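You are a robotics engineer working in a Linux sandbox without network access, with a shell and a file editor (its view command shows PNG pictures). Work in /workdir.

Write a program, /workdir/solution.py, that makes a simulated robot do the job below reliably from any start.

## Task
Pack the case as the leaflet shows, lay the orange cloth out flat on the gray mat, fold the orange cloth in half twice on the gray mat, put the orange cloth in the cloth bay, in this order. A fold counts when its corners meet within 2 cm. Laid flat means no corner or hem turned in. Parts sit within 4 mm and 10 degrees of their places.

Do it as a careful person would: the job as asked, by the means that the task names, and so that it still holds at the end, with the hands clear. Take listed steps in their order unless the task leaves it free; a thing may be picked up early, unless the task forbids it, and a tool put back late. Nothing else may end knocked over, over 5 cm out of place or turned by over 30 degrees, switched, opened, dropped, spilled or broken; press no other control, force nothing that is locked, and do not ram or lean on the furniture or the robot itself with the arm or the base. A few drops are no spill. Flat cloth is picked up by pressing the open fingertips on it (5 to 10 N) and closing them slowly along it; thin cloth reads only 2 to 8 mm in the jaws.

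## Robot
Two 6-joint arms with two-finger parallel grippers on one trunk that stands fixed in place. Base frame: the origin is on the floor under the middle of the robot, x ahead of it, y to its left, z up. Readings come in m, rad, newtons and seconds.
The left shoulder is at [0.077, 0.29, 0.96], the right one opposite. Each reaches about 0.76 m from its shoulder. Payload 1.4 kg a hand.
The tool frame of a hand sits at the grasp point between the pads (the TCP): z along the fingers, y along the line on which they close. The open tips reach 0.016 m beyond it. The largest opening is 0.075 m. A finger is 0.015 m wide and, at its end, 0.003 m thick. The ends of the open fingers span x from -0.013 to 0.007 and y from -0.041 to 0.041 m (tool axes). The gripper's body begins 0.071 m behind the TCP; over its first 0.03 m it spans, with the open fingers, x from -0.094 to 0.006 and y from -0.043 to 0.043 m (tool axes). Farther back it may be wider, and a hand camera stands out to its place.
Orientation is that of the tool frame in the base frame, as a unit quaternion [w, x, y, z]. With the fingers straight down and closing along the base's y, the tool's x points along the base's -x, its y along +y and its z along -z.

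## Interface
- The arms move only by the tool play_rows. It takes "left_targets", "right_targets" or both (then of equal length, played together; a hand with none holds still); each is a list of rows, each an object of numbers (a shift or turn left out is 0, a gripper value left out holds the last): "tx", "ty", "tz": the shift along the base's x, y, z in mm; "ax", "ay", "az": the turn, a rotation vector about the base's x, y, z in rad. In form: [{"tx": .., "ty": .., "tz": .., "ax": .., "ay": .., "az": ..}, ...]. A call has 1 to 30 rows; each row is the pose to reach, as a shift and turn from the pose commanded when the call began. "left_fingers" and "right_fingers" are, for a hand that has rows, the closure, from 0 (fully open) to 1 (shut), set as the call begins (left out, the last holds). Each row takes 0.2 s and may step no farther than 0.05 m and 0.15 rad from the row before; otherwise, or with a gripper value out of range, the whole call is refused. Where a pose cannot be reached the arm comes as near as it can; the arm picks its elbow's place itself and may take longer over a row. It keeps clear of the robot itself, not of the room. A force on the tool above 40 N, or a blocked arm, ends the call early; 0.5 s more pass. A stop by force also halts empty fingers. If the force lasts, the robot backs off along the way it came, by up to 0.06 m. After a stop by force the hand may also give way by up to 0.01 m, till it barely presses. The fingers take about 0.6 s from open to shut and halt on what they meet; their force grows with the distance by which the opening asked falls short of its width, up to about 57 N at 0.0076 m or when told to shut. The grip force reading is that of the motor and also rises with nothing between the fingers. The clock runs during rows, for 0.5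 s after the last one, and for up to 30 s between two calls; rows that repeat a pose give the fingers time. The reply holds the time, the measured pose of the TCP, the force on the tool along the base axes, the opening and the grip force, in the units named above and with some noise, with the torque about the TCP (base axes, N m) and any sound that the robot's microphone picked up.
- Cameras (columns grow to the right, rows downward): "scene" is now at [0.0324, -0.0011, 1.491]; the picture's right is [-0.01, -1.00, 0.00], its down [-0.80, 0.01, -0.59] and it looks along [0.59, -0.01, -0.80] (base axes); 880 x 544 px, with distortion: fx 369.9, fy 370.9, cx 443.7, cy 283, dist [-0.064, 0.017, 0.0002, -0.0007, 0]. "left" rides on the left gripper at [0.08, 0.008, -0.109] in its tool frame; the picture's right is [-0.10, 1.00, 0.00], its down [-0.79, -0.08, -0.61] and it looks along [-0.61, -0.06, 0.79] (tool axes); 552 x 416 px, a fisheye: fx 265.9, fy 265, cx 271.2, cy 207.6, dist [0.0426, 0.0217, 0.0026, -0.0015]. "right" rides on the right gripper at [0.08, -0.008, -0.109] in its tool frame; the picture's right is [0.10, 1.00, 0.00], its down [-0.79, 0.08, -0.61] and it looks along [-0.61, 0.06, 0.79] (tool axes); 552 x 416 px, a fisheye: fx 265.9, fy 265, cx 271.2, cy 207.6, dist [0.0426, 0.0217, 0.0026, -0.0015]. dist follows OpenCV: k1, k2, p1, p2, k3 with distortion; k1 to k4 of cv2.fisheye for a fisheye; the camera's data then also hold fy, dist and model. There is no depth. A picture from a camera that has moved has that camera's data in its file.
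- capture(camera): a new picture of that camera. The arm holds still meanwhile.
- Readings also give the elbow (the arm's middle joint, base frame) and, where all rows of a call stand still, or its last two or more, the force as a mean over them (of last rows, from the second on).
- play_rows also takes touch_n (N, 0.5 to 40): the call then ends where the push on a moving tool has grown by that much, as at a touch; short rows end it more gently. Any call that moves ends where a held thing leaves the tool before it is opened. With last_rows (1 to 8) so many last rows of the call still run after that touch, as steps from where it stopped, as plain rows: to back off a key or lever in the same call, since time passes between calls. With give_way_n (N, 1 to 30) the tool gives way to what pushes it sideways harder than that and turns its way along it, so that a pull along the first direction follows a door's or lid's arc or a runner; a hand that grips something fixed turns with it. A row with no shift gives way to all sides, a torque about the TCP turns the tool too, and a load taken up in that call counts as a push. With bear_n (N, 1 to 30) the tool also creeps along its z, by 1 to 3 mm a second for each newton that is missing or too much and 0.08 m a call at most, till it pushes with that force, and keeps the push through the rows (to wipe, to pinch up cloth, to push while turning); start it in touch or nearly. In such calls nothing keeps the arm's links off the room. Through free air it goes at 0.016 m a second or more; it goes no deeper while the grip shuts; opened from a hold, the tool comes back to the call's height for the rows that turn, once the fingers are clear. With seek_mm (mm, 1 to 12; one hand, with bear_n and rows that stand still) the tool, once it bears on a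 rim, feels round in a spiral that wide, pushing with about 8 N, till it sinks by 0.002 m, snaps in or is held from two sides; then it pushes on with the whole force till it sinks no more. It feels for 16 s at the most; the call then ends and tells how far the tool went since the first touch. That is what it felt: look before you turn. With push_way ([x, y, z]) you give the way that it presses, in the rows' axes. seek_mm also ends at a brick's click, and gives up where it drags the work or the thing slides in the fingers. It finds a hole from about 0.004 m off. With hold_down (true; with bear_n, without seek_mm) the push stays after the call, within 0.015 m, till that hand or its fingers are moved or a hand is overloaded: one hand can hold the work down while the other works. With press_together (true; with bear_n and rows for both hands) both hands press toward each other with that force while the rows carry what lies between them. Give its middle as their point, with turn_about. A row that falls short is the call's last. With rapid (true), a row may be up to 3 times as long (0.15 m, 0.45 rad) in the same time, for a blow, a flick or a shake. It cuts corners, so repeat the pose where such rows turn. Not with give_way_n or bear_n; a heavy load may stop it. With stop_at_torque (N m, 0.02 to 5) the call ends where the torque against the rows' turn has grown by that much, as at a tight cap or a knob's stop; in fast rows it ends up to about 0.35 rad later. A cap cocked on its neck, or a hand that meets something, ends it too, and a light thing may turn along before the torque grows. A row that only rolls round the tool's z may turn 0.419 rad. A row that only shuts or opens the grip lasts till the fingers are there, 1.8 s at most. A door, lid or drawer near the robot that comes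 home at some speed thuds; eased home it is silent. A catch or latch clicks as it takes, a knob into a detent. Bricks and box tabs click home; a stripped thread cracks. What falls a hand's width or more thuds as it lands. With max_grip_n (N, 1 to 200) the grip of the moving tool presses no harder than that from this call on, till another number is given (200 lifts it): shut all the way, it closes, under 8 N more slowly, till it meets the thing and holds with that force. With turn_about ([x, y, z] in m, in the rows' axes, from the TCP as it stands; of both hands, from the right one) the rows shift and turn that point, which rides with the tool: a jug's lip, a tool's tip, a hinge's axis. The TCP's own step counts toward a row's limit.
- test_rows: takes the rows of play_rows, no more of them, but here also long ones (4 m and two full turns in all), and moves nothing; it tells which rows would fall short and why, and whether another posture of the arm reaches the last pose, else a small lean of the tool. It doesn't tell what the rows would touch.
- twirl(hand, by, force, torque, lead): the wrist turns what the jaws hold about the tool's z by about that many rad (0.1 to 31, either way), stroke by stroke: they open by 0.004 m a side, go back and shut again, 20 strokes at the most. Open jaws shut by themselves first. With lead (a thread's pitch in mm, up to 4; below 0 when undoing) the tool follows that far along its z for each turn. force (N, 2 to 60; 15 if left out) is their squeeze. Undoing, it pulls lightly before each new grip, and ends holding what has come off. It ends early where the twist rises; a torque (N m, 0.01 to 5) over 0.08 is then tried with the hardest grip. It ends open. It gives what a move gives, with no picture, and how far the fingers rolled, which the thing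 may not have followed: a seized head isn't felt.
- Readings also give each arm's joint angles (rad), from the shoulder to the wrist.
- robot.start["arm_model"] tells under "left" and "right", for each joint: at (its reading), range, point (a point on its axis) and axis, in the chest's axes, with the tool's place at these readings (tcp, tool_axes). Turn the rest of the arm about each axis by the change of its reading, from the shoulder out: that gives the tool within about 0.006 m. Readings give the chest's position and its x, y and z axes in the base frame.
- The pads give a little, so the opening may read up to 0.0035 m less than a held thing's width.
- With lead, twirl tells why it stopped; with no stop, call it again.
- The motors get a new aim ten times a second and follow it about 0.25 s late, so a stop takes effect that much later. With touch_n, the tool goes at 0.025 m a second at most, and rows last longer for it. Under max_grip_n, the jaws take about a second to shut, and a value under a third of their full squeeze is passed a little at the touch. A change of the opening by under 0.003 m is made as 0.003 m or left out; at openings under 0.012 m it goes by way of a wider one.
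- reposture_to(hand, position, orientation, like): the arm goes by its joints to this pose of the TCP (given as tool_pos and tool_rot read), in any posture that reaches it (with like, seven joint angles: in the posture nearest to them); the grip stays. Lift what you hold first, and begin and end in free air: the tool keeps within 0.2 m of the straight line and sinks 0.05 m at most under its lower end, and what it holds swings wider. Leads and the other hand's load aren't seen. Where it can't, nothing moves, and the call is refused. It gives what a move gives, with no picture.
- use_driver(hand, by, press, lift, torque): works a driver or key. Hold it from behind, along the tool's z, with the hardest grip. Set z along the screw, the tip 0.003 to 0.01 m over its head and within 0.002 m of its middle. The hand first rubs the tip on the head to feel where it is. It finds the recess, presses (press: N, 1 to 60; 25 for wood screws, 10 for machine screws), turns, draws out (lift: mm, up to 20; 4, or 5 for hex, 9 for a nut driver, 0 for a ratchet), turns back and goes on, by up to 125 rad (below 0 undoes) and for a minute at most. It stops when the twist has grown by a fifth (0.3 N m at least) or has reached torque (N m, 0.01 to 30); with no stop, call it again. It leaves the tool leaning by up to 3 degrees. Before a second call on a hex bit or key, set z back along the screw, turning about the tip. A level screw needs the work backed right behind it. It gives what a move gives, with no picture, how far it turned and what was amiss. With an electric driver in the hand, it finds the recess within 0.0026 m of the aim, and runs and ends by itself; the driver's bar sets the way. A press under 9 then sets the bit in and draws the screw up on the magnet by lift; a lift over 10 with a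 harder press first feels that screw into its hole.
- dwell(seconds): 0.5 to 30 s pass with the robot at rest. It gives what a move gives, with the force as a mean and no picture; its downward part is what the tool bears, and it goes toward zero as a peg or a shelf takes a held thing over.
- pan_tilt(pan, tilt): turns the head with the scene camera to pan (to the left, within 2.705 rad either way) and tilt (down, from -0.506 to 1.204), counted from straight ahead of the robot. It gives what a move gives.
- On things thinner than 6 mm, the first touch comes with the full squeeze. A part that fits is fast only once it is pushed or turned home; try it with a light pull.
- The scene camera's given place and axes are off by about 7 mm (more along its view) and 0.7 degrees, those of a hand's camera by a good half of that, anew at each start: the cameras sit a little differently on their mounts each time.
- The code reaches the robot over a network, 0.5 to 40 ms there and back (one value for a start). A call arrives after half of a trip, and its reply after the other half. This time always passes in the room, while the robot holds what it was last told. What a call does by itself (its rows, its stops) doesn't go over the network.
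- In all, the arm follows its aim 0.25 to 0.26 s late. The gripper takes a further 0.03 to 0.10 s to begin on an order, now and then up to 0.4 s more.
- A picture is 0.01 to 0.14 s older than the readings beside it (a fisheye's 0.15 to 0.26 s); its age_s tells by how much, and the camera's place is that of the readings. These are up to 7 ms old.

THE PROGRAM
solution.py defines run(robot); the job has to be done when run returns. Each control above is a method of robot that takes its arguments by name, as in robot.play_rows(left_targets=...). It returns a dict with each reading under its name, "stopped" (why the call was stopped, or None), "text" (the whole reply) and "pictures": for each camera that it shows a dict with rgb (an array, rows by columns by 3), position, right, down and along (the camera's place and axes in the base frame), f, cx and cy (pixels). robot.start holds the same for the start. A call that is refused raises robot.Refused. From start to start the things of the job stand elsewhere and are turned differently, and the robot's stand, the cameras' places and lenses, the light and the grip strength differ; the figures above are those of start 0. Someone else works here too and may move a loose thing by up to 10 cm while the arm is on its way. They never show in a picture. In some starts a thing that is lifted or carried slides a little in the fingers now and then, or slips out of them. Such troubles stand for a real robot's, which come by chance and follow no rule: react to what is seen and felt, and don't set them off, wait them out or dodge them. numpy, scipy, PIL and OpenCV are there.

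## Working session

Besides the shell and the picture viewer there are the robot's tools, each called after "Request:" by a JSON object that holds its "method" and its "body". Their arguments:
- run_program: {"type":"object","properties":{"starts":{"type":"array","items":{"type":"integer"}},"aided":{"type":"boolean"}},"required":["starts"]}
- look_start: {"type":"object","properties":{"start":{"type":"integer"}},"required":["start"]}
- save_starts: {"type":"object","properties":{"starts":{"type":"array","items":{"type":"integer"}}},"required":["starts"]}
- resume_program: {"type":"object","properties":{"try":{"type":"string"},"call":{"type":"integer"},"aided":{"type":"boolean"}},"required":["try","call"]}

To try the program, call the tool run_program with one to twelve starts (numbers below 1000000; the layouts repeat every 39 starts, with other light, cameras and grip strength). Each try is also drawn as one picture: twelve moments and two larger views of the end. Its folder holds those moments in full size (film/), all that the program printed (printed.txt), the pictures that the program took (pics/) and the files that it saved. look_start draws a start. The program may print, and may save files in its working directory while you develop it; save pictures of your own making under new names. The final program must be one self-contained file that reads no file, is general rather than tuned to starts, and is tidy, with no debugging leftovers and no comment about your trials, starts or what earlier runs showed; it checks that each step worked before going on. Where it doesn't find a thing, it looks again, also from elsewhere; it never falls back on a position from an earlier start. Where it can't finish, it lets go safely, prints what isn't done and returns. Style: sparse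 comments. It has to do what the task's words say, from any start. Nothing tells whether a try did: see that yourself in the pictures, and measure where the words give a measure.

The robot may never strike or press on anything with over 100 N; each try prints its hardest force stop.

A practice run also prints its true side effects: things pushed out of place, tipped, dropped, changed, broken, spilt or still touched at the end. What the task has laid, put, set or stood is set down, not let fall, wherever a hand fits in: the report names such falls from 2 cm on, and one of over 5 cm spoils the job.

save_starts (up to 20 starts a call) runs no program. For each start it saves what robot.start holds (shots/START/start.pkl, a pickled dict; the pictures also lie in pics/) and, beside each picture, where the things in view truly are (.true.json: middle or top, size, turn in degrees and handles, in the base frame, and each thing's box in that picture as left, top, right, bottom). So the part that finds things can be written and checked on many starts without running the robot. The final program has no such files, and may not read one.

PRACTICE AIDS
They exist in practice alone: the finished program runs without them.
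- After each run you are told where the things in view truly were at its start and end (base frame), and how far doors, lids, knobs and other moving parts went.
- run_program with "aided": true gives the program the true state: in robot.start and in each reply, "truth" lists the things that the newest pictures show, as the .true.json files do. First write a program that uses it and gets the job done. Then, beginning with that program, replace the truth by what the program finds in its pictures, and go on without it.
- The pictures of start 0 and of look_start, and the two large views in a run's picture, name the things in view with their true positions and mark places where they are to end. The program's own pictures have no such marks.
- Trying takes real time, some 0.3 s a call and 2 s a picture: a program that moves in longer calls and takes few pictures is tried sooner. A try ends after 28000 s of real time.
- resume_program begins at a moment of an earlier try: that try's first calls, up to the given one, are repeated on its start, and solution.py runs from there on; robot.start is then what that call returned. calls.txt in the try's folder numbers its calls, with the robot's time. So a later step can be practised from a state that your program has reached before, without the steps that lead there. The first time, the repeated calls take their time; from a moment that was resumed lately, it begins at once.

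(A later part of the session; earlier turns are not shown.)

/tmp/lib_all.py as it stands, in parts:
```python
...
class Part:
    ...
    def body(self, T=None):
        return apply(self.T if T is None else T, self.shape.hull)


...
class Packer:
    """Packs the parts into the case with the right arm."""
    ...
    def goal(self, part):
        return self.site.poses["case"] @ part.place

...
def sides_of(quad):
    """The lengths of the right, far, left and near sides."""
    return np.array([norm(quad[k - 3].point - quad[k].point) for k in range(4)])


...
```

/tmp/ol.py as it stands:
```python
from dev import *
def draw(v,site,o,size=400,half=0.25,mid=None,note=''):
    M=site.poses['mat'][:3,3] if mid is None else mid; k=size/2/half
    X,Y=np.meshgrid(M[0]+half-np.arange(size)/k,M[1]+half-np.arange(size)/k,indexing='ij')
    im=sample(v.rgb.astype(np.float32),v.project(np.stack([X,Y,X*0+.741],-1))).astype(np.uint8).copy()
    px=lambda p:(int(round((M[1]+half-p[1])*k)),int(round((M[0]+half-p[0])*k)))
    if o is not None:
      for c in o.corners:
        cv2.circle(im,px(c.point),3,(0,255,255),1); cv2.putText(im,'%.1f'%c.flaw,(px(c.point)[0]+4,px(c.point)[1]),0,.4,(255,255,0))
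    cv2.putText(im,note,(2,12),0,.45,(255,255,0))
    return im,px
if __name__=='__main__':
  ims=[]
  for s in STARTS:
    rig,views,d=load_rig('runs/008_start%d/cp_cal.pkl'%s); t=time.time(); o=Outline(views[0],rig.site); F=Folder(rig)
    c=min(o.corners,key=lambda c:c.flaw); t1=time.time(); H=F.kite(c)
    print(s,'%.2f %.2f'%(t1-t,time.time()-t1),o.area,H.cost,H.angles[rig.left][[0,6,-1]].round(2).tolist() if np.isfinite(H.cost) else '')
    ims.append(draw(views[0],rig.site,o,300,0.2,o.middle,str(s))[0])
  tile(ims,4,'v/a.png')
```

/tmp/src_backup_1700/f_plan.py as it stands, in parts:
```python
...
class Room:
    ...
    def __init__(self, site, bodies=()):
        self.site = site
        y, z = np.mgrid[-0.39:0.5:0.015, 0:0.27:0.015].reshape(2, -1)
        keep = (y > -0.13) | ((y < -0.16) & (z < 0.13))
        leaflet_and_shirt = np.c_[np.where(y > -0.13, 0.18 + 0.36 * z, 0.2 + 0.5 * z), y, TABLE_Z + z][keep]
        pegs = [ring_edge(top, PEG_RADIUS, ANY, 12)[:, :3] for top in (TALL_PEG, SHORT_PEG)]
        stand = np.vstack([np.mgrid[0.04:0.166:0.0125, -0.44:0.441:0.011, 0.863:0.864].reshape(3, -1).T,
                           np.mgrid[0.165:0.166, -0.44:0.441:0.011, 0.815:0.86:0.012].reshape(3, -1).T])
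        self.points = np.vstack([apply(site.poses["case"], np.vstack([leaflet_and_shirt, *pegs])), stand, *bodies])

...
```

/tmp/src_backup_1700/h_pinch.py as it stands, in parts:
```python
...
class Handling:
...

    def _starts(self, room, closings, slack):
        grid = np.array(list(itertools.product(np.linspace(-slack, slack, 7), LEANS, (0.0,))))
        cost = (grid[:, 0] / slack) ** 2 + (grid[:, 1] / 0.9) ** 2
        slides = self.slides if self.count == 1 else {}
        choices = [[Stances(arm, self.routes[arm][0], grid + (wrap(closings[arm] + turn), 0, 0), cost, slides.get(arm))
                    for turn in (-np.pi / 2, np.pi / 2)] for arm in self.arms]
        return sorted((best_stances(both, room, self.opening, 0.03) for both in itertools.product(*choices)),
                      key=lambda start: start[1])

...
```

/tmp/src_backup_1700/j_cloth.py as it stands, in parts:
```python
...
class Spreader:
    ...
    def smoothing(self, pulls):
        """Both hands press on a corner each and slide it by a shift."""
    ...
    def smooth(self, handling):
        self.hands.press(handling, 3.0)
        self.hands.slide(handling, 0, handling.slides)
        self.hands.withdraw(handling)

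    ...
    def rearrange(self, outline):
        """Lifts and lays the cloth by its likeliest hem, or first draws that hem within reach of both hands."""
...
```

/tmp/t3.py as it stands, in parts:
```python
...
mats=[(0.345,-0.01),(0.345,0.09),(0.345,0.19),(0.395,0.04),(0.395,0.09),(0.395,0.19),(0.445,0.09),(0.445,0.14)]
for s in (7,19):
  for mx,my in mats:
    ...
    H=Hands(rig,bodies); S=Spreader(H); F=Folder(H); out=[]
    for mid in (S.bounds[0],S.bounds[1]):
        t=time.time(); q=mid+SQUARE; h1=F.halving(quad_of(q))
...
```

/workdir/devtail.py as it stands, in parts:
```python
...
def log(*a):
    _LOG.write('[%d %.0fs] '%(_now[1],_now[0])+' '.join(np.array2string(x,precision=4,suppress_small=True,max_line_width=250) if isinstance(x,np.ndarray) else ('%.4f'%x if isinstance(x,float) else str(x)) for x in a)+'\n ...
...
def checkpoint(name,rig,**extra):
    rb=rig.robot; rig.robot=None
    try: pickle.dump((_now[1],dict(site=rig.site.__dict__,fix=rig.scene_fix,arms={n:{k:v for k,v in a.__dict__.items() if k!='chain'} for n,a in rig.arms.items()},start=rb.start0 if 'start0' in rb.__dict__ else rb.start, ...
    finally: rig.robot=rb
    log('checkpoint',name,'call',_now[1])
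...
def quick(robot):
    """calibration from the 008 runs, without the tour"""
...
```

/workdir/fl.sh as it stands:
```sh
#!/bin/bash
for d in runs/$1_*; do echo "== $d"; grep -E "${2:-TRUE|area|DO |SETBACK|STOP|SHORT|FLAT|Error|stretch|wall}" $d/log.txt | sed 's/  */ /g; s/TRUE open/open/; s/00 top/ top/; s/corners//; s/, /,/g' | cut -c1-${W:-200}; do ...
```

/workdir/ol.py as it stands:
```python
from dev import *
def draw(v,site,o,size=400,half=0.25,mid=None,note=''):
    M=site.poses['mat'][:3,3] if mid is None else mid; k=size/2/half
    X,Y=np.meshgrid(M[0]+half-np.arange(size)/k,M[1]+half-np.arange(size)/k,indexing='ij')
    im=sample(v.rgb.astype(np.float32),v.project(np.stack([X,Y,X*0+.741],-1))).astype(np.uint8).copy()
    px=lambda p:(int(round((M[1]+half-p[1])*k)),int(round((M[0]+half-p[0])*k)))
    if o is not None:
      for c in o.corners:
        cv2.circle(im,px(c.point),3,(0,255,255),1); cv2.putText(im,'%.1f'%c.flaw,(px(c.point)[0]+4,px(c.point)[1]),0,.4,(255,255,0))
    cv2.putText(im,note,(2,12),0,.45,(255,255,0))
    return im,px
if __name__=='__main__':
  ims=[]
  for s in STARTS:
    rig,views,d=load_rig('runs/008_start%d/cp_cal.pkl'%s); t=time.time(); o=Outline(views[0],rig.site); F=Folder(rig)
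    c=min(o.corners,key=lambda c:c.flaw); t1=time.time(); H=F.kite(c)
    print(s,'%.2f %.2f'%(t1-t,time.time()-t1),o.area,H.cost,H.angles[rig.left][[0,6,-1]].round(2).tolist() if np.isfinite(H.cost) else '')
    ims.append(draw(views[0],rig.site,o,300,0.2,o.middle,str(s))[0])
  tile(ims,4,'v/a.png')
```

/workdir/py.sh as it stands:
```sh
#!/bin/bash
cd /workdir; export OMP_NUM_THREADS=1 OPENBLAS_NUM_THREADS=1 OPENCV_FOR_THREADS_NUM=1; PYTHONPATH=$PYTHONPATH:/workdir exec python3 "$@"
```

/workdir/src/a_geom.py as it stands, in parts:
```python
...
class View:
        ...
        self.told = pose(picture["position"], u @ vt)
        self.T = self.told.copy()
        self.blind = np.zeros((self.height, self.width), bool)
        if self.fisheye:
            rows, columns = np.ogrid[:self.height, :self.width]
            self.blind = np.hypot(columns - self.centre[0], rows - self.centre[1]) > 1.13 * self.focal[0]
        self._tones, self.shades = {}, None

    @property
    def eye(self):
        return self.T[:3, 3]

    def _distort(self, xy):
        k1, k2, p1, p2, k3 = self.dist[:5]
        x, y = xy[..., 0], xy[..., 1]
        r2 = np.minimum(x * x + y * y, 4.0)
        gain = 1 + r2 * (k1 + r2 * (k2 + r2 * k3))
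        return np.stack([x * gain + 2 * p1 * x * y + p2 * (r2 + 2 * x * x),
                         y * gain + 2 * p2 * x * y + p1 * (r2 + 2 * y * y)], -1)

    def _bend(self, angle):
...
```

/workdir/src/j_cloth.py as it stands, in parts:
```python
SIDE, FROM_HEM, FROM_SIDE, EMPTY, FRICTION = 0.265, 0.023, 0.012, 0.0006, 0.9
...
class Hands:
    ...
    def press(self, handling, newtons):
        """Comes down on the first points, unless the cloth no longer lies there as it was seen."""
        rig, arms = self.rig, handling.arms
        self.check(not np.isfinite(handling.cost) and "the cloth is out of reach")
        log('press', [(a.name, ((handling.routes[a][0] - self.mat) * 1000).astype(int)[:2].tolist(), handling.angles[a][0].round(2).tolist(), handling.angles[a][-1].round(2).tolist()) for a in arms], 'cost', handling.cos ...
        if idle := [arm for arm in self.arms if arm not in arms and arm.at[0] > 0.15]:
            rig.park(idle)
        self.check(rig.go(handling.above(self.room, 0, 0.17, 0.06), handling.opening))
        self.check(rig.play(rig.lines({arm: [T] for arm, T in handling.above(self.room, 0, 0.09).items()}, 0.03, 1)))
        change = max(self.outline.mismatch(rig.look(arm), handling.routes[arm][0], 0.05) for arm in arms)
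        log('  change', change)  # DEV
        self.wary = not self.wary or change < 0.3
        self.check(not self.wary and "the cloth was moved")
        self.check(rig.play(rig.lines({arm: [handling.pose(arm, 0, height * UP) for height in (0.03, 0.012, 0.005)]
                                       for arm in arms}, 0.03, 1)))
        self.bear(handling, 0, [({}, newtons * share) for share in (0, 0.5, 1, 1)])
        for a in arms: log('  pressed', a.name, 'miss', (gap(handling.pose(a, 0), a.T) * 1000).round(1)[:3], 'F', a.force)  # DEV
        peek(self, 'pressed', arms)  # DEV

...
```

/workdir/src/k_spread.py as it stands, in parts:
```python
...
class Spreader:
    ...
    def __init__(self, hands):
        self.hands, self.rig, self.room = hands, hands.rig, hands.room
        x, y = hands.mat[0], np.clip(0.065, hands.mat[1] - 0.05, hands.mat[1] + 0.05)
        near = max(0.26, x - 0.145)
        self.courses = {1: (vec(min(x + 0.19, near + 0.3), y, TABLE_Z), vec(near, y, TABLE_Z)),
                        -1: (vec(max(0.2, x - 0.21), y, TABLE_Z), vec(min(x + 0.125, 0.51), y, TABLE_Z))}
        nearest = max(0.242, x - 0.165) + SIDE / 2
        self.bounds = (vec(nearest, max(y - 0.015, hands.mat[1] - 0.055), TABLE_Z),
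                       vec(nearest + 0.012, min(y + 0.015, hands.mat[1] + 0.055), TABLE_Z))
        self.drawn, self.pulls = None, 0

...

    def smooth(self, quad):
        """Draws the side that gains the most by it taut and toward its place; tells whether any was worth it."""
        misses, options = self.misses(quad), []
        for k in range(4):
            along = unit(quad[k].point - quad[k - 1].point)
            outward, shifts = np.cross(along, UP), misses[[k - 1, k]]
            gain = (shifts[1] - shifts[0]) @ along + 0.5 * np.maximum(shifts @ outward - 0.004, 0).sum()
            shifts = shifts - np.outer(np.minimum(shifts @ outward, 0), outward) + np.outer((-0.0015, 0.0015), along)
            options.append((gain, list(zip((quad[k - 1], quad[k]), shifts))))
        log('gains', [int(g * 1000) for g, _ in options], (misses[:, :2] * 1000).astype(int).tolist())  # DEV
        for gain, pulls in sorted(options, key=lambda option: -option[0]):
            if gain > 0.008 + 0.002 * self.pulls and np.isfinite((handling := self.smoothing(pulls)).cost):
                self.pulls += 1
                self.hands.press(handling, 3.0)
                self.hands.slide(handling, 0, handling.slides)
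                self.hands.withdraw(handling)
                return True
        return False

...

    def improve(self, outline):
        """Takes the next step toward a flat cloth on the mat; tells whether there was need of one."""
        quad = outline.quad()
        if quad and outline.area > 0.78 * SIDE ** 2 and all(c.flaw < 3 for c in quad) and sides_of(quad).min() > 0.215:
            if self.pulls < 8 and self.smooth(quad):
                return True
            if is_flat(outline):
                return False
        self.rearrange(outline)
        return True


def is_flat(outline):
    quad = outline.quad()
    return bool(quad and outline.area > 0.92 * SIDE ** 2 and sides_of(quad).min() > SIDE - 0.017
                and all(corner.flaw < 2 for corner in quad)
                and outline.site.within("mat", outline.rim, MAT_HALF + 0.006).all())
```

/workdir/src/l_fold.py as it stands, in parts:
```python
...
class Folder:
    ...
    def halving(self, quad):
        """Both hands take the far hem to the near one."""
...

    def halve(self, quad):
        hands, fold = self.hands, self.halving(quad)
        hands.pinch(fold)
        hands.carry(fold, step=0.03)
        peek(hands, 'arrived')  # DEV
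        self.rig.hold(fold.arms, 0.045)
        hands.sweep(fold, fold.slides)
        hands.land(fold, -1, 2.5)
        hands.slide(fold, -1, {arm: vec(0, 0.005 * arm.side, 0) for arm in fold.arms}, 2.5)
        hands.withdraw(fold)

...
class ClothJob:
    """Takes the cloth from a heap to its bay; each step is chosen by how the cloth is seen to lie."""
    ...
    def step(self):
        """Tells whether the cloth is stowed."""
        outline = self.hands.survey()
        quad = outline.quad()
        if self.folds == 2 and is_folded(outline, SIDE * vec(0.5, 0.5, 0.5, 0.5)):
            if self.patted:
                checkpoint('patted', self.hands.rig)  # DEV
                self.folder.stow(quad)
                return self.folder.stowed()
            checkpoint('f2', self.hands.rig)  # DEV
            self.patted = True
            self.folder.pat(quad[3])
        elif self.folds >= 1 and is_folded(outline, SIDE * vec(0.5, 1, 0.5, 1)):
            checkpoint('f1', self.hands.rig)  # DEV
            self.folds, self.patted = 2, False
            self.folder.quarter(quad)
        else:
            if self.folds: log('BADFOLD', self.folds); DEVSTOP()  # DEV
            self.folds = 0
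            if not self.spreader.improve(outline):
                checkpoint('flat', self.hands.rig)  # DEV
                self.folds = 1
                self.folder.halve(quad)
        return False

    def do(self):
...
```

```bash
cd /workdir && python3 - <<'E'
p='/workdir/src/f_plan.py'; s=open(p).read()
s=s.replace("0.18 + 0.36 * z","0.19 + 0.36 * z"); open(p,'w').write(s)
p='/workdir/src/k_spread.py'; s=open(p).read()
s=s.replace("nearest = max(0.242, x - 0.165) + SIDE / 2","nearest = np.clip(x - 0.15, 0.235, 0.28) + SIDE / 2").replace("nearest + 0.012","nearest + 0.008")
a=s.index('    def improve'); b=s.index('def is_flat')
s=s[:a].rstrip()+'\n\n\n'+s[b:]
s=s.replace('''    def smooth(self, quad):
        """Draws the side that gains the most by it taut and toward its place; tells whether any was worth it."""
        misses, options = self.misses(quad), []
''','''    def smooth(self, outline, needed):
        """Draws the side that gains the most by it taut and toward its place; tells whether any was worth it."""
        quad = outline.quad()
        if (not quad or self.pulls > 7 or outline.area < 0.78 * SIDE ** 2 or sides_of(quad).min() < SIDE - 0.05
                or any(corner.flaw > 3 for corner in quad)):
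            return False
        misses, options = self.misses(quad), []
''')
s=s.replace("if gain > 0.008 + 0.002 * self.pulls and np.isfinite((handling := self.smoothing(pulls)).cost):","if gain > (0.003 if needed else 0.008 + 0.001 * self.pulls) and (handling := self.smoothing(pulls)).feasible:")
open(p,'w').write(s)
p='/workdir/src/l_fold.py'; s=open(p).read()
s=s.replace('''            if not self.spreader.improve(outline):
                checkpoint('flat', self.hands.rig)  # DEV
                self.folds = 1
                self.folder.halve(quad)
''','''            ready = is_flat(outline) and (fold := self.folder.halving(quad)).feasible
            if self.spreader.smooth(outline, not ready):
                return False
            if ready:
                checkpoint('flat', self.hands.rig)  # DEV
                self.folds = 1
                self.folder.halve(fold)
            else:
                self.spreader.rearrange(outline)
''')
s=s.replace('''    def halve(self, quad):
        hands, fold = self.hands, self.halving(quad)
''','''    def halve(self, fold):
        hands = self.hands
''')
open(p,'w').write(s)
p='/workdir/src/h_pinch.py'; s=open(p).read()
s=s.replace('''    def _starts(self, room''','''    @property
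    def feasible(self):
        return bool(np.isfinite(self.cost))

    def _starts(self, room''',1); open(p,'w').write(s)
p='/workdir/src/j_cloth.py'; s=open(p).read()
s=s.replace("not np.isfinite(handling.cost)","not handling.feasible"); open(p,'w').write(s)
E
sed -i 's/^mats=.*/mats=[(0.345,-0.01),(0.345,0.19),(0.395,0.19),(0.445,0.14)]/; s/for s in (7,19)/for s in (7,)/; s/for mid in (S.bounds\[0\],S.bounds\[1\])/for mid in (S.bounds[0]-(0.012,0.01,0),S.bounds[1]+(0.006,0.01,0))/' /tmp/t3.py && ./py.sh /tmp/t3.py
cat > /tmp/x.py <<'E'
PICS=('arrived','swept','let go')
def packed_bodies(rig):
    P=Packer(rig); return [p.body(P.goal(p))[::3] for p in P.parts]
def experiment(robot):
    rig=quick(robot); ClothJob(rig,packed_bodies(rig)).do(); log('DONE')
E
./mk.sh /tmp/x.py
```

```text
7 0.345 -0.01 h 10.6 q 0.1l p 0.0 s 0.0 sm [0.3 1.  0.2 0.9] (26s) | h 0.7 q 0.0l p 0.0 s 0.0 sm [0.1 0.7 0.5 0.5] (8s)
7 0.345 0.19 h 12.8 q 0.6l p 0.0 s 12.0 sm [0.2 0.8 0.3 1.1] (21s) | h inf q 0.0l p 0.0 s 10.4 sm [0.  0.7 0.5 1.2] (6s)
7 0.395 0.19 h 4.8 q 0.1l p 0.0 s 0.3 sm [0.1 0.5 0.2 0.8] (10s) | h 0.6 q 0.0l p 0.0 s 11.8 sm [0.  0.3 0.3 0.6] (6s)
7 0.445 0.14 h 0.3 q 0.1l p 0.0 s 0.1 sm [0.  0.3 0.2 0.4] (6s) | h 0.7 q 0.0l p 0.0 s 0.2 sm [0.  0.5 0.3 0.6] (5s)
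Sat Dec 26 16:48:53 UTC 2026
```

Request:
{"method": "run_program", "body": {"starts": [7,8,14,19], "aided": true}}

```text
start 7: the program ran to its end; ended at 325 s after 170 calls; force stops 0; side effects: none; picture: runs/033_start7/film.png
truly, at the start (base frame, m): splicing block middle [0.474, -0.631, 0.755], turned 26.0 degrees; leader roll middle [0.389, -0.611, 0.748], turned 139.0 degrees; leader roll middle [0.383, -0.499, 0.757], turned -84.0 degrees; splicing roll middle [0.292, -0.558, 0.753], turned -172.0 degrees; head brush middle [0.461, -0.47, 0.784], turned 12.0 degrees; oil bottle middle [0.252, -0.619, 0.777], turned -132.0 degrees; head cleaner bottle middle [0.519, -0.488, 0.787], turned -111.0 degrees; swab tube middle [0.355, -0.419, 0.788], turned 50.0 degrees; orange cloth middle [0.414, 0.115, 0.757], its own corners [[0.416, 0.23, 0.741], [0.421, 0.134, 0.741], [0.478, 0.009, 0.741], [0.332, 0.11, 0.741]], 27% lying open; gray mat top [0.395, 0.04, 0.74], turned -90.0 degrees; cloth bay top [0.458, -0.282, 0.753], turned -90.0 degrees; case board middle [0.395, -0.36, 0.744], turned -90.0 degrees; tape care case middle [0.395, -0.282, 0.774], turned -90.0 degrees
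truly, at the end (base frame, m): splicing block middle [0.474, -0.631, 0.755], turned 26.0 degrees; leader roll middle [0.389, -0.611, 0.748], turned 139.0 degrees; leader roll middle [0.383, -0.499, 0.757], turned -84.0 degrees; splicing roll middle [0.292, -0.558, 0.753], turned -172.0 degrees; head brush middle [0.461, -0.47, 0.784], turned 12.0 degrees; oil bottle middle [0.252, -0.619, 0.777], turned -132.0 degrees; head cleaner bottle middle [0.519, -0.488, 0.787], turned -111.0 degrees; swab tube middle [0.355, -0.419, 0.788], turned 50.0 degrees; orange cloth middle [0.455, -0.261, 0.757], its own corners [[0.389, -0.192, 0.76], [0.393, -0.203, 0.761], [0.377, -0.229, 0.763], [0.401, -0.189, 0.754]], 27% lying open; gray mat top [0.395, 0.04, 0.74], turned -90.0 degrees; cloth bay top [0.458, -0.282, 0.753], turned -90.0 degrees; case board middle [0.395, -0.36, 0.744], turned -90.0 degrees; tape care case middle [0.395, -0.282, 0.774], turned -90.0 degrees

start 8: the program ran to its end; ended at 419 s after 222 calls; force stops 0; side effects: none; picture: runs/033_start8/film.png
truly, at the start (base frame, m): splicing block middle [0.353, -0.403, 0.763], turned -85.0 degrees; leader roll middle [0.307, -0.282, 0.757], turned -90.0 degrees; leader roll middle [0.209, -0.29, 0.757], turned -173.0 degrees; splicing roll middle [0.416, -0.377, 0.757], turned -11.0 degrees; head brush middle [0.304, -0.408, 0.775], turned 63.0 degrees; oil bottle middle [0.299, -0.477, 0.777], turned -165.0 degrees; head cleaner bottle middle [0.487, -0.463, 0.778], turned 113.0 degrees; swab tube middle [0.404, -0.467, 0.779], turned -71.0 degrees; orange cloth middle [0.301, 0.241, 0.758], its own corners [[0.289, 0.354, 0.742], [0.305, 0.265, 0.741], [0.369,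 0.173, 0.741], [0.227, 0.194, 0.741]], 23% lying open; gray mat top [0.345, 0.19, 0.74], turned -90.0 degrees; cloth bay top [0.408, -0.132, 0.753], turned -90.0 degrees; case board middle [0.345, -0.21, 0.744], turned -90.0 degrees; tape care case middle [0.345, -0.132, 0.774], turned -90.0 degrees; case leaflet middle [0.667, -0.024, 0.873], turned -80.0 degrees; blue t-shirt middle [0.635, -0.396, 0.775], its own corners (two of the hem, then the upper outer ends) [[0.63, -0.477, 0.742], [0.612, -0.401, 0.741], [0.733, -0.38, 0.741], [0.562, -0.457, 0.743]], the middle of its top edge [0.688, -0.304, 0.742], 17% lying open
truly, at the end (base frame, m): splicing block middle [0.353, -0.403, 0.763], turned -85.0 degrees; leader roll middle [0.307, -0.282, 0.757], turned -90.0 degrees; leader roll middle [0.209, -0.29, 0.757], turned -173.0 degrees; splicing roll middle [0.416, -0.377, 0.757], turned -11.0 degrees; head brush middle [0.304, -0.408, 0.775], turned 63.0 degrees; oil bottle middle [0.299, -0.477, 0.777], turned -165.0 degrees; head cleaner bottle middle [0.487, -0.463, 0.778], turned 113.0 degrees; swab tube middle [0.404, -0.467, 0.779], turned -71.0 degrees; orange cloth middle [0.301, 0.203, 0.745], its own corners [[0.249, 0.276, 0.749], [0.251, 0.27, 0.748], [0.252, 0.266, 0.75], [0.252, 0.279, 0.741]], 24% lying open; gray mat top [0.345, 0.19, 0.74], turned -90.0 degrees; cloth bay top [0.408, -0.132, 0.753], turned -90.0 degrees; tape care case middle [0.345, -0.132, 0.774], turned -90.0 degrees; case board middle [0.345, -0.21, 0.744], turned -90.0 degrees; case leaflet middle [0.667, -0.024, 0.873], turned -80.0 degrees
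Trying again: a pose is out of the right arm's reach
: experiment(robot)
         ~~~~~~~~~~^^^^^^^
  File "solution.py", line 2648, in experiment
    rig=quick(robot); ClothJob(rig,packed_bodies(rig)).do(); log('DONE')
                      ~~~~~~~~~~~~~~~~~~~~~~~~~~~~~~~~~~~^^
  File "solution.py", line 2557, in do
    if self.step():
       ~~~~~~~~~^^
  File "solution.py", line 2538, in step
    if self.folds: log('BADFOLD', self.folds); DEVSTOP()  # DEV
                                               ~~~~~~~^^
  File "solution.py", line 2643, in DEVSTOP
    def DEVSTOP(): raise DevStop()
                   ^^^^^^^^^^^^^^^
<run_path>.DevStop

start 14: the program ran to its end; ended at 312 s after 169 calls; force stops 0; side effects: none; picture: runs/033_start14/film.png
truly, at the start (base frame, m): splicing block middle [0.511, -0.567, 0.755], turned -23.0 degrees; leader roll middle [0.322, -0.386, 0.757], turned -176.0 degrees; leader roll middle [0.249, -0.382, 0.757], turned -94.0 degrees; splicing roll middle [0.512, -0.372, 0.757], turned 104.0 degrees; head brush middle [0.424, -0.572, 0.775], turned -146.0 degrees; oil bottle middle [0.441, -0.395, 0.786], turned 39.0 degrees; head cleaner bottle middle [0.339, -0.573, 0.778], turned -35.0 degrees; swab tube middle [0.379, -0.535, 0.755], turned 23.0 degrees; orange cloth middle [0.332, 0.104, 0.757], its own corners [[0.341, 0.222, 0.743], [0.343, 0.125, 0.741], [0.399, 0.035, 0.741], [0.235, 0.097, 0.74]], 28% lying open; gray mat top [0.395, 0.09, 0.74], turned -90.0 degrees; cloth bay top [0.458, -0.232, 0.753], turned -90.0 degrees; case board middle [0.395, -0.31, 0.744], turned -90.0 degrees; tape care case middle [0.395, -0.232, 0.774], turned -90.0 degrees
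truly, at the end (base frame, m): splicing block middle [0.511, -0.567, 0.755], turned -23.0 degrees; leader roll middle [0.322, -0.386, 0.757], turned -176.0 degrees; leader roll middle [0.249, -0.382, 0.757], turned -94.0 degrees; splicing roll middle [0.512, -0.372, 0.757], turned 104.0 degrees; head brush middle [0.424, -0.572, 0.775], turned -146.0 degrees; oil bottle middle [0.441, -0.395, 0.786], turned 39.0 degrees; head cleaner bottle middle [0.339, -0.573, 0.778], turned -35.0 degrees; swab tube middle [0.379, -0.535, 0.755], turned 23.0 degrees; orange cloth middle [0.286, 0.059, 0.744], its own corners [[0.201, -0.047, 0.747], [0.272, 0.201, 0.741], [0.256, 0.203, 0.747], [0.257, -0.045, 0.754]], 48% lying open; gray mat top [0.395, 0.09, 0.74], turned -90.0 degrees; cloth bay top [0.458, -0.232, 0.753], turned -90.0 degrees; tape care case middle [0.395, -0.232, 0.774], turned -90.0 degrees; case board middle [0.395, -0.31, 0.744], turned -90.0 degrees; case leaflet middle [0.684, -0.158, 0.873], turned -88.0 degrees
: experiment(robot)
         ~~~~~~~~~~^^^^^^^
  File "solution.py", line 2648, in experiment
    rig=quick(robot); ClothJob(rig,packed_bodies(rig)).do(); log('DONE')
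                      ~~~~~~~~~~~~~~~~~~~~~~~~~~~~~~~~~~~^^
  File "solution.py", line 2557, in do
    if self.step():
       ~~~~~~~~~^^
  File "solution.py", line 2538, in step
    if self.folds: log('BADFOLD', self.folds); DEVSTOP()  # DEV
                                               ~~~~~~~^^
  File "solution.py", line 2643, in DEVSTOP
    def DEVSTOP(): raise DevStop()
                   ^^^^^^^^^^^^^^^
<run_path>.DevStop

start 19: the program ran to its end; ended at 316 s after 162 calls; force stops 0; side effects: none; picture: runs/033_start19/film.png
truly, at the start (base frame, m): splicing block middle [0.546, -0.522, 0.755], turned 172.0 degrees; leader roll middle [0.312, -0.448, 0.756], turned 87.0 degrees; leader roll middle [0.297, -0.342, 0.757], turned -153.0 degrees; splicing roll middle [0.529, -0.344, 0.757], turned -16.0 degrees; head brush middle [0.518, -0.414, 0.784], turned 116.0 degrees; oil bottle middle [0.413, -0.331, 0.786], turned -119.0 degrees; head cleaner bottle middle [0.595, -0.348, 0.787], turned 126.0 degrees; swab tube middle [0.435, -0.509, 0.779], turned -155.0 degrees; orange cloth middle [0.396, 0.195, 0.754], its own corners [[0.374, 0.287, 0.741], [0.415, 0.22, 0.741], [0.476, 0.126, 0.741], [0.303, 0.143, 0.741]], 29% lying open; gray mat top [0.445, 0.14, 0.74], turned -90.0 degrees; cloth bay top [0.508, -0.182, 0.753], turned -90.0 degrees; case board middle [0.445, -0.26, 0.744], turned -90.0 degrees; tape care case middle [0.445, -0.182, 0.774], turned -90.0 degrees
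truly, at the end (base frame, m): splicing block middle [0.546, -0.522, 0.755], turned 172.0 degrees; leader roll middle [0.312, -0.448, 0.756], turned 87.0 degrees; leader roll middle [0.297, -0.342, 0.757], turned -153.0 degrees; splicing roll middle [0.529, -0.344, 0.757], turned -16.0 degrees; head brush middle [0.518, -0.414, 0.784], turned 116.0 degrees; oil bottle middle [0.413, -0.331, 0.786], turned -119.0 degrees; head cleaner bottle middle [0.595, -0.348, 0.787], turned 126.0 degrees; swab tube middle [0.435, -0.509, 0.779], turned -155.0 degrees; orange cloth middle [0.508, -0.164, 0.758], its own corners [[0.441, -0.1, 0.762], [0.455, -0.094, 0.756], [0.449, -0.11, 0.771], [0.455, -0.098, 0.755]], 25% lying open; gray mat top [0.445, 0.14, 0.74], turned -90.0 degrees; cloth bay top [0.508, -0.182, 0.753], turned -90.0 degrees
```

```bash
cd /workdir; W=150 ./fl.sh 033 "s\] area|DO |SETBACK|STOP|SHORT|MEET|gains|stretch|wall|checkpoint|in bay|BADFOLD"
```

```text
== runs/033_start14
[6 15s] area 0.282 x(-46,-111 a118 f1.7) 2(4,-55 a83 f1.6) x(5,101 a87 f1.2) 0(-48,132 a57 f2.5) 3(-162,7 a90 f0.5) [219 62 168 166]
[8 15s] DO drag 4.2518
[20 52s] area 0.262 x(-67,6 a124 f4.2) 3(33,-160 a94 f0.5) x(131,-111 a49 f5.2) 2(87,-33 a95 f1.2) x(-39,80 a99 f0.8) x(-70,62 a132 f3.0) x(-77,37 a13
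[23 58s] DO lay 3.3344
[44 103s] area 0.683 3(-175,-149 a82 f0.8) 2(61,-75 a86 f0.4) 1(-59,152 a98 f0.7) 0(-183,94 a102 f1.8) [247 257 137 243]
[46 103s] DO lay 4.8087
[66 138s] area 0.716 3(-174,-158 a90 f0.4) 2(59,-99 a88 f0.2) 1(-42,143 a96 f0.6) 0(-167,92 a126 f2.5) [241 263 135 250]
[68 138s] DO lay 5.0763
[88 176s] area 0.693 3(-169,-155 a93 f0.5) 2(60,-75 a88 f0.2) 1(-55,158 a96 f0.7) 0(-166,101 a126 f3.7) [244 261 123 257]
[90 176s] DO lay 5.8399
[111 217s] area 0.830 0(-79,-132 a96 f0.6) 3(151,-147 a105 f1.9) 2(160,108 a70 f2.2) 1(-75,102 a98 f0.7) [231 255 236 234]
[111 217s] gains [90,42,9,35] [[-65,-14],[-31,-5],[-34,4],[-63,15]]
[122 238s] area 0.941 0(-150,-145 a92 f0.4) 3(102,-143 a100 f1.3) 2(112,107 a75 f1.8) 1(-144,115 a92 f0.5) [253 250 256 261]
[122 238s] gains [3,13,17,9] [[-2,0],[9,-8],[5,5],[-2,2]]
[133 256s] area 0.943 0(-144,-146 a93 f0.4) 3(114,-148 a94 f0.7) 2(113,114 a72 f1.9) 1(-139,110 a93 f0.5) [258 263 253 256]
[133 256s] gains [9,6,2,11] [[-2,-3],[3,-1],[4,0],[-6,5]]
[144 276s] area 0.952 0(-146,-143 a94 f0.5) 3(110,-144 a95 f1.0) 2(120,114 a74 f1.6) 1(-144,113 a93 f0.3) [256 259 264 256]
[144 276s] gains [8,8,6,1] [[-2,-3],[5,-4],[-1,1],[-1,5]]
[144 276s] checkpoint flat call 144
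[154 296s] arrived MEET [ 8.8 39.7]
[157 298s] let go MEET [ 6.5 53.2]
[161 299s] swept MEET [11.4 50.5]
[169 312s] MEET [17.2 56.5]
[169 312s] area 0.469 0(-190,-135 a100 f0.8) x(-79,-177 a89 f0.1) x(-17,88 a84 f0.6) 2(-140,114 a89 f0.8) [119 272 125 254]
[169 312s] BADFOLD 1
 if self.folds: log('BADFOLD',self.folds); DEVSTOP() # DEV
 File "solution.py",line 2643,in DEVSTOP
 def DEVSTOP(): raise DevStop()
[169 312s] wall 718.7066
== runs/033_start19
[6 14s] area 0.285 x(-22,-67 a108 f1.8) 2(29,-15 a89 f0.4) x(-11,162 a102 f1.3) x(-64,172 a89 f0.9) x(-91,50 a178 f72.5) 3(-143,1 a91 f0.4) [138 73 21
[8 14s] DO drag 6.6626
[20 51s] area 0.298 2(-58,-178 a93 f0.4) x(13,91 a97 f0.7) 0(-20,92 a129 f3.7) x(-41,60 a133 f4.6) 3(-138,-38 a91 f0.5) 
[23 57s] DO lay 0.5690
[50 107s] area 0.912 2(-189,-189 a97 f0.7) 1(54,-165 a103 f0.9) 0(53,93 a82 f0.7) 3(-182,69 a105 f1.0) [245 259 237 258]
[50 107s] gains [5,24,48,28] [[31,3],[51,-9],[41,-3],[13,9]]
[61 126s] area 0.962 2(-140,-200 a94 f0.4) 1(112,-178 a98 f0.7) 0(101,87 a86 f0.4) 3(-149,56 a103 f1.0) [253 266 252 257]
[61 126s] gains [14,10,-1,17] [[-8,6],[2,-2],[1,-3],[-12,14]]
[69 141s] SHORT right hand out of reach,approached as far as the arm can: row 2 (row 2: the arm would meet the other arm; short by 0.021 m and 0.017 r
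[72 145s] area 0.967 2(-151,-187 a96 f0.7) 1(100,-173 a94 f0.4) 0(99,89 a89 f0.2) 3(-161,71 a95 f0.5) [252 263 261 259]
[72 145s] gains [5,12,4,3] [[-3,0],[9,-3],[0,-1],[-4,5]]
[83 169s] area 0.974 2(-147,-194 a89 f0.3) 1(110,-177 a96 f0.6) 0(104,86 a87 f0.3) 3(-151,67 a97 f0.6) [258 264 257 262]
[83 169s] gains [5,6,0,8] [[-2,2],[4,-3],[-1,-3],[-9,4]]
[83 169s] checkpoint flat call 83
[93 192s] arrived MEET [ 7.3 38. ]
[96 194s] let go MEET [11.4 47.1]
[99 195s] STOP stopped in row 2 (right hand): the held thing left the tool; the commanded pose is now the measured one
[100 195s] swept MEET [13. 36.3]
[108 209s] MEET [13.7 14.2]
[108 209s] area 0.498 2(-174,-195 a94 f0.5) x(-45,-208 a92 f0.3) x(-25,59 a86 f0.4) 0(-148,68 a92 f0.4) [130 268 124 265]
[108 209s] checkpoint f1 call 108
[120 233s] arrived MEET [17.1 24.8 41.8 44. 59.1 59.8]
[122 234s] let go MEET [15.2 18.6 45.3 48.7 58.2 59.5]
[125 236s] swept MEET [ 7.3 10.2 16.2 26.9 27.7 32.9]
[130 243s] MEET [ 7.3 10.2 16.2 26.9 27.7 32.9]
[130 243s] area 0.253 x(-169,-60 a91 f0.7) x(-29,-74 a85 f0.8) x(-22,62 a83 f1.2) 1(-148,67 a91 f1.6) [140 136 127 128]
[130 243s] checkpoint f2 call 130
[140 265s] MEET [ 6.7 12.4 17.5 17.7 18.7 25.2]
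[140 265s] area 0.255 x(-169,-60 a91 f0.6) x(-29,-74 a85 f0.9) x(-22,62 a85 f1.1) 1(-151,74 a90 f1.1) [140 136 129 135]
[140 265s] checkpoint patted call 140
[149 287s] STOP stopped in row 1 (right hand): the held thing left the tool; the commanded pose is now the measured one
[154 299s] arrived MEET [ 3.2 15.7 17. 17.6 20.6 21.8]
[162 316s] bay MEET [ 4.1 15.7 15.8 16.4 20.9 22.7]
[162 316s] in bay 0.2583 [-0.0693 -0.0481] [0.0747 0.087 ] [0.1338 0.1203 0.1366 0.1342]
[162 316s] wall 669.2907
== runs/033_start7
[6 14s] area 0.276 x(21,-49 a126 f2.0) 2(83,-29 a82 f0.7) x(84,170 a90 f0.4) 0(24,193 a80 f2.1) x(1,119 a178 f30.2) 3(-66,69 a95 f0.9) [179 200 64 154
[8 14s] DO drag 4.7655
[20 48s] area 0.330 2(12,-184 a76 f1.5) x(136,88 a37 f5.1) x(21,65 a97 f0.9) 3(-56,-9 a93 f0.6) [299 117 107 188]
[23 55s] DO lay 4.3709
[48 103s] area 0.907 2(-176,-112 a93 f0.4) 1(65,-89 a97 f0.7) 0(64,170 a80 f0.7) 3(-176,147 a93 f0.4) [242 259 241 259]
[48 103s] gains [4,26,51,23] [[32,2],[56,-7],[44,-2],[20,7]]
[59 122s] area 0.964 2(-119,-129 a91 f0.3) 1(129,-99 a97 f0.7) 0(115,164 a85 f0.4) 3(-142,129 a91 f0.3) [250 264 260 259]
[59 122s] gains [10,16,0,8] [[-15,6],[0,-9],[0,-9],[-5,12]]
[70 144s] area 0.967 2(-129,-135 a87 f0.4) 1(131,-110 a91 f0.3) 0(116,152 a87 f0.4) 3(-136,126 a93 f0.4) [261 263 254 262]
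[70 144s] gains [7,4,1,12] [[-6,4],[-2,-6],[0,-5],[-11,7]]
[81 166s] area 0.972 2(-127,-132 a88 f0.4) 1(125,-109 a94 f0.4) 0(116,153 a88 f0.3) 3(-145,132 a88 f0.4) [253 263 262 265]
[81 166s] gains [1,11,1,2] [[-7,4],[4,-5],[0,-3],[-3,4]]
[92 188s] area 0.979 2(-127,-134 a88 f0.4) 1(132,-116 a90 f0.5) 0(122,149 a85 f0.4) 3(-137,128 a92 f0.4) [260 266 260 263]
[92 188s] gains [7,4,-1,4] [[-8,2],[-3,-2],[-6,-3],[-11,4]]
[92 188s] checkpoint flat call 92
[102 206s] arrived MEET [15.3 24.8]
[105 208s] let go MEET [14.7 25.2]
[109 210s] swept MEET [ 7.3 12.6]
[117 218s] MEET [11.9 12.8]
[117 218s] area 0.500 2(-128,-131 a91 f0.2) x(1,-127 a88 f0.5) x(-3,142 a86 f0.4) 0(-132,137 a89 f0.4) [129 270 129 268]
[117 218s] checkpoint f1 call 117
[129 242s] arrived MEET [12.8 16.3 52. 52.2 58.6 59.8]
[131 248s] let go MEET [ 9.4 12.5 17.7 21. 23.6 28.2]
[134 250s] swept MEET [ 8.9 10.4 12.2 12.5 17.6 21.4]
[139 257s] MEET [ 8.9 10.4 12.2 12.5 17.6 21.4]
[139 257s] area 0.258 x(-132,1 a93 f0.5) x(5,6 a88 f0.7) x(0,139 a85 f0.3) 1(-134,134 a97 f0.6) [138 133 134 133]
[139 257s] checkpoint f2 call 139
[148 275s] MEET [ 6.5 7.1 10.8 12.1 12.4 15.4]
[148 275s] area 0.259 x(-132,2 a95 f0.4) x(5,5 a87 f0.8) x(0,139 a85 f0.4) 0(-136,134 a92 f0.3) [138 134 137 132]
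[148 275s] checkpoint patted call 148
[162 309s] arrived MEET [11.7 14.2 17.4 25.7 34.3 42.9]
[170 325s] bay MEET [11.7 13.7 17.6 30.6 39. 47.5]
[170 325s] in bay 0.2741 [-0.0805 -0.0506] [0.0716 0.0941] [0.1266 0.1303 0.1344 0.1461]
[170 325s] wall 673.5692
== runs/033_start8
[6 14s] area 0.233 x(-23,-66 a125 f4.8) x(-2,-60 a119 f4.1) 2(21,-19 a92 f0.4) x(1,148 a98 f1.0) 0(-47,168 a73 f1.9) 3(-118,3 a94 f0.6) [132 208 53 18
[8 14s] DO drag 3.8276
[20 50s] area 0.271 x(-69,-171 a111 f2.5) 2(-19,-187 a95 f0.5) x(104,35 a57 f2.8) x(48,35 a158 f6.9) x(10,30 a123 f3.8) 1(-8,-2 a137 f6.5) 3(-53,-62 a
[23 57s] DO lay 2.2847
[36 82s] stretch 0.1358 behind 0.0165 0.0016 0.0023
[38 87s] STOP stopped in row 6 (right hand): the held thing left the tool; the commanded pose is now the measured one
[47 105s] area 0.480 x(121,-72 a116 f1.9) 1(178,-60 a92 f0.6) x(53,163 a99 f0.7) 3(-129,66 a55 f4.3) [286 58 256 207]
[49 105s] DO drag 6.7066
[60 133s] area 0.514 x(62,-178 a125 f2.5) 1(99,-186 a90 f0.7) x(120,83 a84 f0.5) x(-54,91 a166 f7.2) 3(-113,85 a58 f4.0) [ 37 270 234 317]
[63 140s] DO lay -0.2517
[83 183s] area 0.837 2(-84,-136 a100 f1.2) 1(153,-179 a80 f2.1) x(169,77 a85 f0.5) 3(-32,114 a86 f0.4) [242 257 205 256]
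[85 183s] DO lay 2.7980
[105 225s] area 0.954 2(-126,-186 a89 f0.5) 1(121,-183 a86 f0.7) 0(113,82 a95 f0.7) 3(-129,80 a86 f0.8) [248 266 243 267]
[105 225s] gains [-2,16,32,21] [[18,0],[35,1],[39,0],[17,-2]]
[116 245s] area 0.976 2(-96,-177 a87 f0.5) 1(158,-187 a85 f0.7) 0(162,80 a98 f0.7) 3(-89,87 a88 f0.5) [254 268 252 265]
[116 245s] gains [4,10,-3,12] [[-9,0],[1,2],[3,-1],[-8,0]]
[127 263s] area 0.972 2(-95,-175 a89 f0.3) 1(157,-186 a87 f0.7) 0(165,80 a95 f0.3) 3(-91,87 a87 f0.8) [252 267 256 263]
[127 263s] gains [6,12,-2,8] [[-10,-1],[1,2],[1,0],[-7,0]]
[138 285s] area 0.980 2(-112,-174 a88 f0.3) 1(149,-190 a89 f0.4) 0(161,77 a93 f0.5) 3(-89,90 a88 f0.7) [261 268 251 265]
[138 285s] gains [1,3,-3,13] [[0,0],[3,2],[4,0],[-8,0]]
[149 304s] area 0.976 2(-110,-172 a85 f0.3) 1(148,-188 a88 f0.3) 0(162,78 a94 f0.4) 3(-93,89 a87 f0.6) [259 268 256 263]
[149 304s] gains [2,5,-3,8] [[-1,-1],[3,1],[2,-1],[-5,1]]
[149 304s] checkpoint flat call 149
[159 323s] arrived MEET [17.7 38.3]
[162 326s] let go MEET [18.1 19.2]
[166 327s] swept MEET [10.4 16.2]
[174 336s] MEET [11.2 12.6]
[174 336s] area 0.484 2(-139,-170 a96 f0.5) x(-12,-202 a87 f0.3) x(35,64 a85 f0.5) 3(-87,87 a84 f0.9) [131 271 125 263]
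[174 336s] checkpoint f1 call 174
[186 361s] arrived MEET [ 9.7 15. 57.5 63.2 64.5 69.2]
[188 362s] let go MEET [ 9.7 10.2 31.9 32.1 39.9 40.6]
[191 364s] swept MEET [ 7.5 9.9 14.7 15.8 21.3 24.6]
[196 370s] MEET [ 7.5 9.9 14.7 15.8 21.3 24.6]
[196 370s] area 0.243 x(-117,-42 a90 f0.2) x(17,-70 a82 f1.0) x(40,60 a81 f0.7) 3(-89,82 a101 f1.0) [137 132 131 128]
[196 370s] checkpoint f2 call 196
[205 387s] MEET [ 4.1 5.7 8.9 9.4 9.9 11.4]
[205 387s] area 0.243 x(-117,-43 a90 f0.2) x(17,-69 a82 f0.9) x(40,59 a82 f0.6) 0(-90,81 a98 f0.6) [137 131 132 127]
[205 387s] checkpoint patted call 205
[216 410s] SETBACK a pose is out of the right arm's reach
[222 419s] MEET [ 4.6 6.4 9.1 10.5 11.4 15.8]
[222 419s] area 0.224 x(-105,-42 a82 f0.9) x(8,-67 a80 f1.5) x(36,65 a82 f0.6) 3(-92,88 a90 f0.4) [116 136 131 131]
[222 419s] BADFOLD 2
 if self.folds: log('BADFOLD',self.folds); DEVSTOP() # DEV
 File "solution.py",line 2643,in DEVSTOP
 def DEVSTOP(): raise DevStop()
[222 419s] wall 839.4406
```

```bash
cd /workdir && ./py.sh osheet.py v/a.png 4 330 033_start14:6,20,44,66,88,111,122,144,154,157,161,169; grep -E "TRUE|press|shut|carried" runs/033_start14/log.txt | sed -n '1,200p' | grep -vE "pressed" | cut -c1-210 | sed 's/  */ /g' | tail -42
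```

```text
[55 119s] carried left 0.0031 12.3000 miss [-2.6 0.6 -1.9] F [-5. 1.1 -3.7]
[55 119s] carried right 0.0020 11.1000 miss [-1.9 0.7 -0.1] F [-4.9 -2.9 -3.6]
[57 122s] carried left 0.0029 11.6000 miss [-1.6 -0.4 -1.8] F [-4.4 1.5 -1.1]
[57 122s] carried right 0.0020 11.6000 miss [-1. 0.3 1.8] F [-6.1 -2.7 -2.6]
[58 128s] carried left 0.0031 11.4000 miss [ 0.4 1.2 -0.7] F [-0.7 -0.4 5.1]
[58 128s] carried right 0.0020 11.6000 miss [1.4 1.1 0.6] F [-2.6 -2.6 1. ]
[66 138s] TRUE open 0.7200 top 0.7750 corners [[-166, 96, 10], [-42, 143, 1], [62, -100, 1], [-173, -160, 1]]
[68 138s] press [('left', [-143, 81], [-1.51, 0.15, 0.0], [-1.57, 0.15, 0.0]), ('right', [-151, -145], [1.6, 0.3, 0.0], [1.57, 0.15, 0.0])] cost 0.4555
[76 153s] shut left 0.0022 58.1000
[76 153s] shut right 0.0015 58.1000
[77 158s] carried left 0.0022 57.5000 miss [-1.8 0. -0. ] F [-2.2 -0.3 -1.1]
[77 158s] carried right 0.0015 57.9000 miss [-0.3 2.5 -0.3] F [-5. -2.8 -3.1]
[79 161s] carried left 0.0022 58.0000 miss [-1.4 0.1 0.2] F [-5.2 0.5 -2.7]
[79 161s] carried right 0.0015 58.5000 miss [-1.3 0.1 0.8] F [-5.5 -1.4 -3.3]
[80 166s] carried left 0.0022 57.9000 miss [1.2 0.9 1.8] F [-2.4 0.2 2.4]
[80 166s] carried right 0.0015 57.5000 miss [ 1.7 -0.6 -1.6] F [-2.5 -0.9 1.4]
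[88 176s] TRUE open 0.7000 top 0.7720 corners [[-165, 106, 2], [-55, 157, 1], [62, -76, 1], [-169, -158, 1]]
[90 176s] press [('left', [40, -59], [-2.41, 0.6, 0.0], [-1.27, 0.15, 0.0]), ('right', [-157, -132], [-0.3, -0.3, 0.0], [1.27, 0.3, 0.0])] cost 4.2613
[98 193s] shut left 0.0013 58.0000
[98 193s] shut right 0.0022 13.3000
[99 198s] carried left 0.0011 58.5000 miss [ 1.7 -1.7 -1. ] F [ 1.8 -1.5 1.3]
[99 198s] carried right 0.0022 13.2000 miss [ 1.6 -0.7 -2. ] F [-3.1 -2.4 -3.6]
[102 202s] carried left 0.0011 58.5000 miss [ 1.7 -2.1 0.6] F [1.3 0.5 0.4]
[102 202s] carried right 0.0022 13.2000 miss [-0.5 -0. -1.9] F [2.3 1.2 1.7]
[103 207s] carried left 0.0013 58.1000 miss [ 2.3 -4.2 2. ] F [ 4.6 -1. 1.8]
[103 207s] carried right 0.0022 13.4000 miss [1.9 4.2 2.8] F [ 7. 3.3 -0.1]
[111 217s] TRUE open 0.8400 top 0.7580 corners [[-84, -131, 10], [-77, 101, 1], [158, 107, 4], [154, -147, 1]]
[111 217s] press [('left', [-63, 88], [0.07, -0.15, 0.0], [0.07, -0.15, 0.0]), ('right', [-64, -122], [0.79, 0.0, 0.0], [0.79, 0.0, 0.0])] cost 0.1389
[122 238s] TRUE open 0.9500 top 0.7490 corners [[-154, -145, 8], [-146, 113, 1], [110, 106, 2], [103, -144, 1]]
[122 238s] press [('left', [97, 96], [-0.26, 0.0, 0.0], [-0.26, 0.0, 0.0]), ('right', [87, -133], [0.55, 0.15, 0.0], [0.55, 0.15, 0.0])] cost 0.0278
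[133 256s] TRUE open 0.9500 top 0.7490 corners [[-148, -145, 8], [-141, 109, 1], [112, 115, 1], [114, -148, 2]]
[133 256s] press [('left', [101, 101], [-0.24, 0.3, 0.0], [-0.24, 0.3, 0.0]), ('right', [-128, 96], [1.68, 0.3, 0.0], [1.68, 0.3, 0.0])] cost 0.3602
[144 276s] TRUE open 0.9400 top 0.7480 corners [[-149, -143, 8], [-145, 113, 1], [117, 114, 2], [111, -144, 2]]
[144 276s] press [('left', [112, 100], [1.58, 0.0, 0.0], [1.58, -0.15, 0.0]), ('right', [103, -130], [1.56, 0.15, 0.0], [1.56, 0.15, 0.0])] cost 0.1513
[152 292s] shut left 0.0015 58.0000
[152 292s] shut right 0.0018 58.1000
[153 296s] carried left 0.0015 57.7000 miss [-0.3 -0.4 -0.7] F [0.1 0.9 2. ]
[153 296s] carried right 0.0018 57.9000 miss [-0.5 0.9 -1.3] F [0.6 0.7 1.5]
[154 296s] arrived TRUE open 0.4400 top 0.7570 corners [[-159, -137, 3], [-127, 117, 1], [-124, 109, 3], [-122, -134, 17]]
[157 298s] let go TRUE open 0.4400 top 0.7570 corners [[-169, -135, 4], [-126, 116, 1], [-121, 117, 5], [-117, -136, 15]]
[161 299s] swept TRUE open 0.4500 top 0.7600 corners [[-191, -131, 3], [-125, 115, 1], [-136, 115, 4], [-142, -138, 13]]
[169 312s] TRUE open 0.4800 top 0.7590 corners [[-194, -137, 7], [-123, 111, 1], [-139, 113, 7], [-138, -135, 14]]
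```

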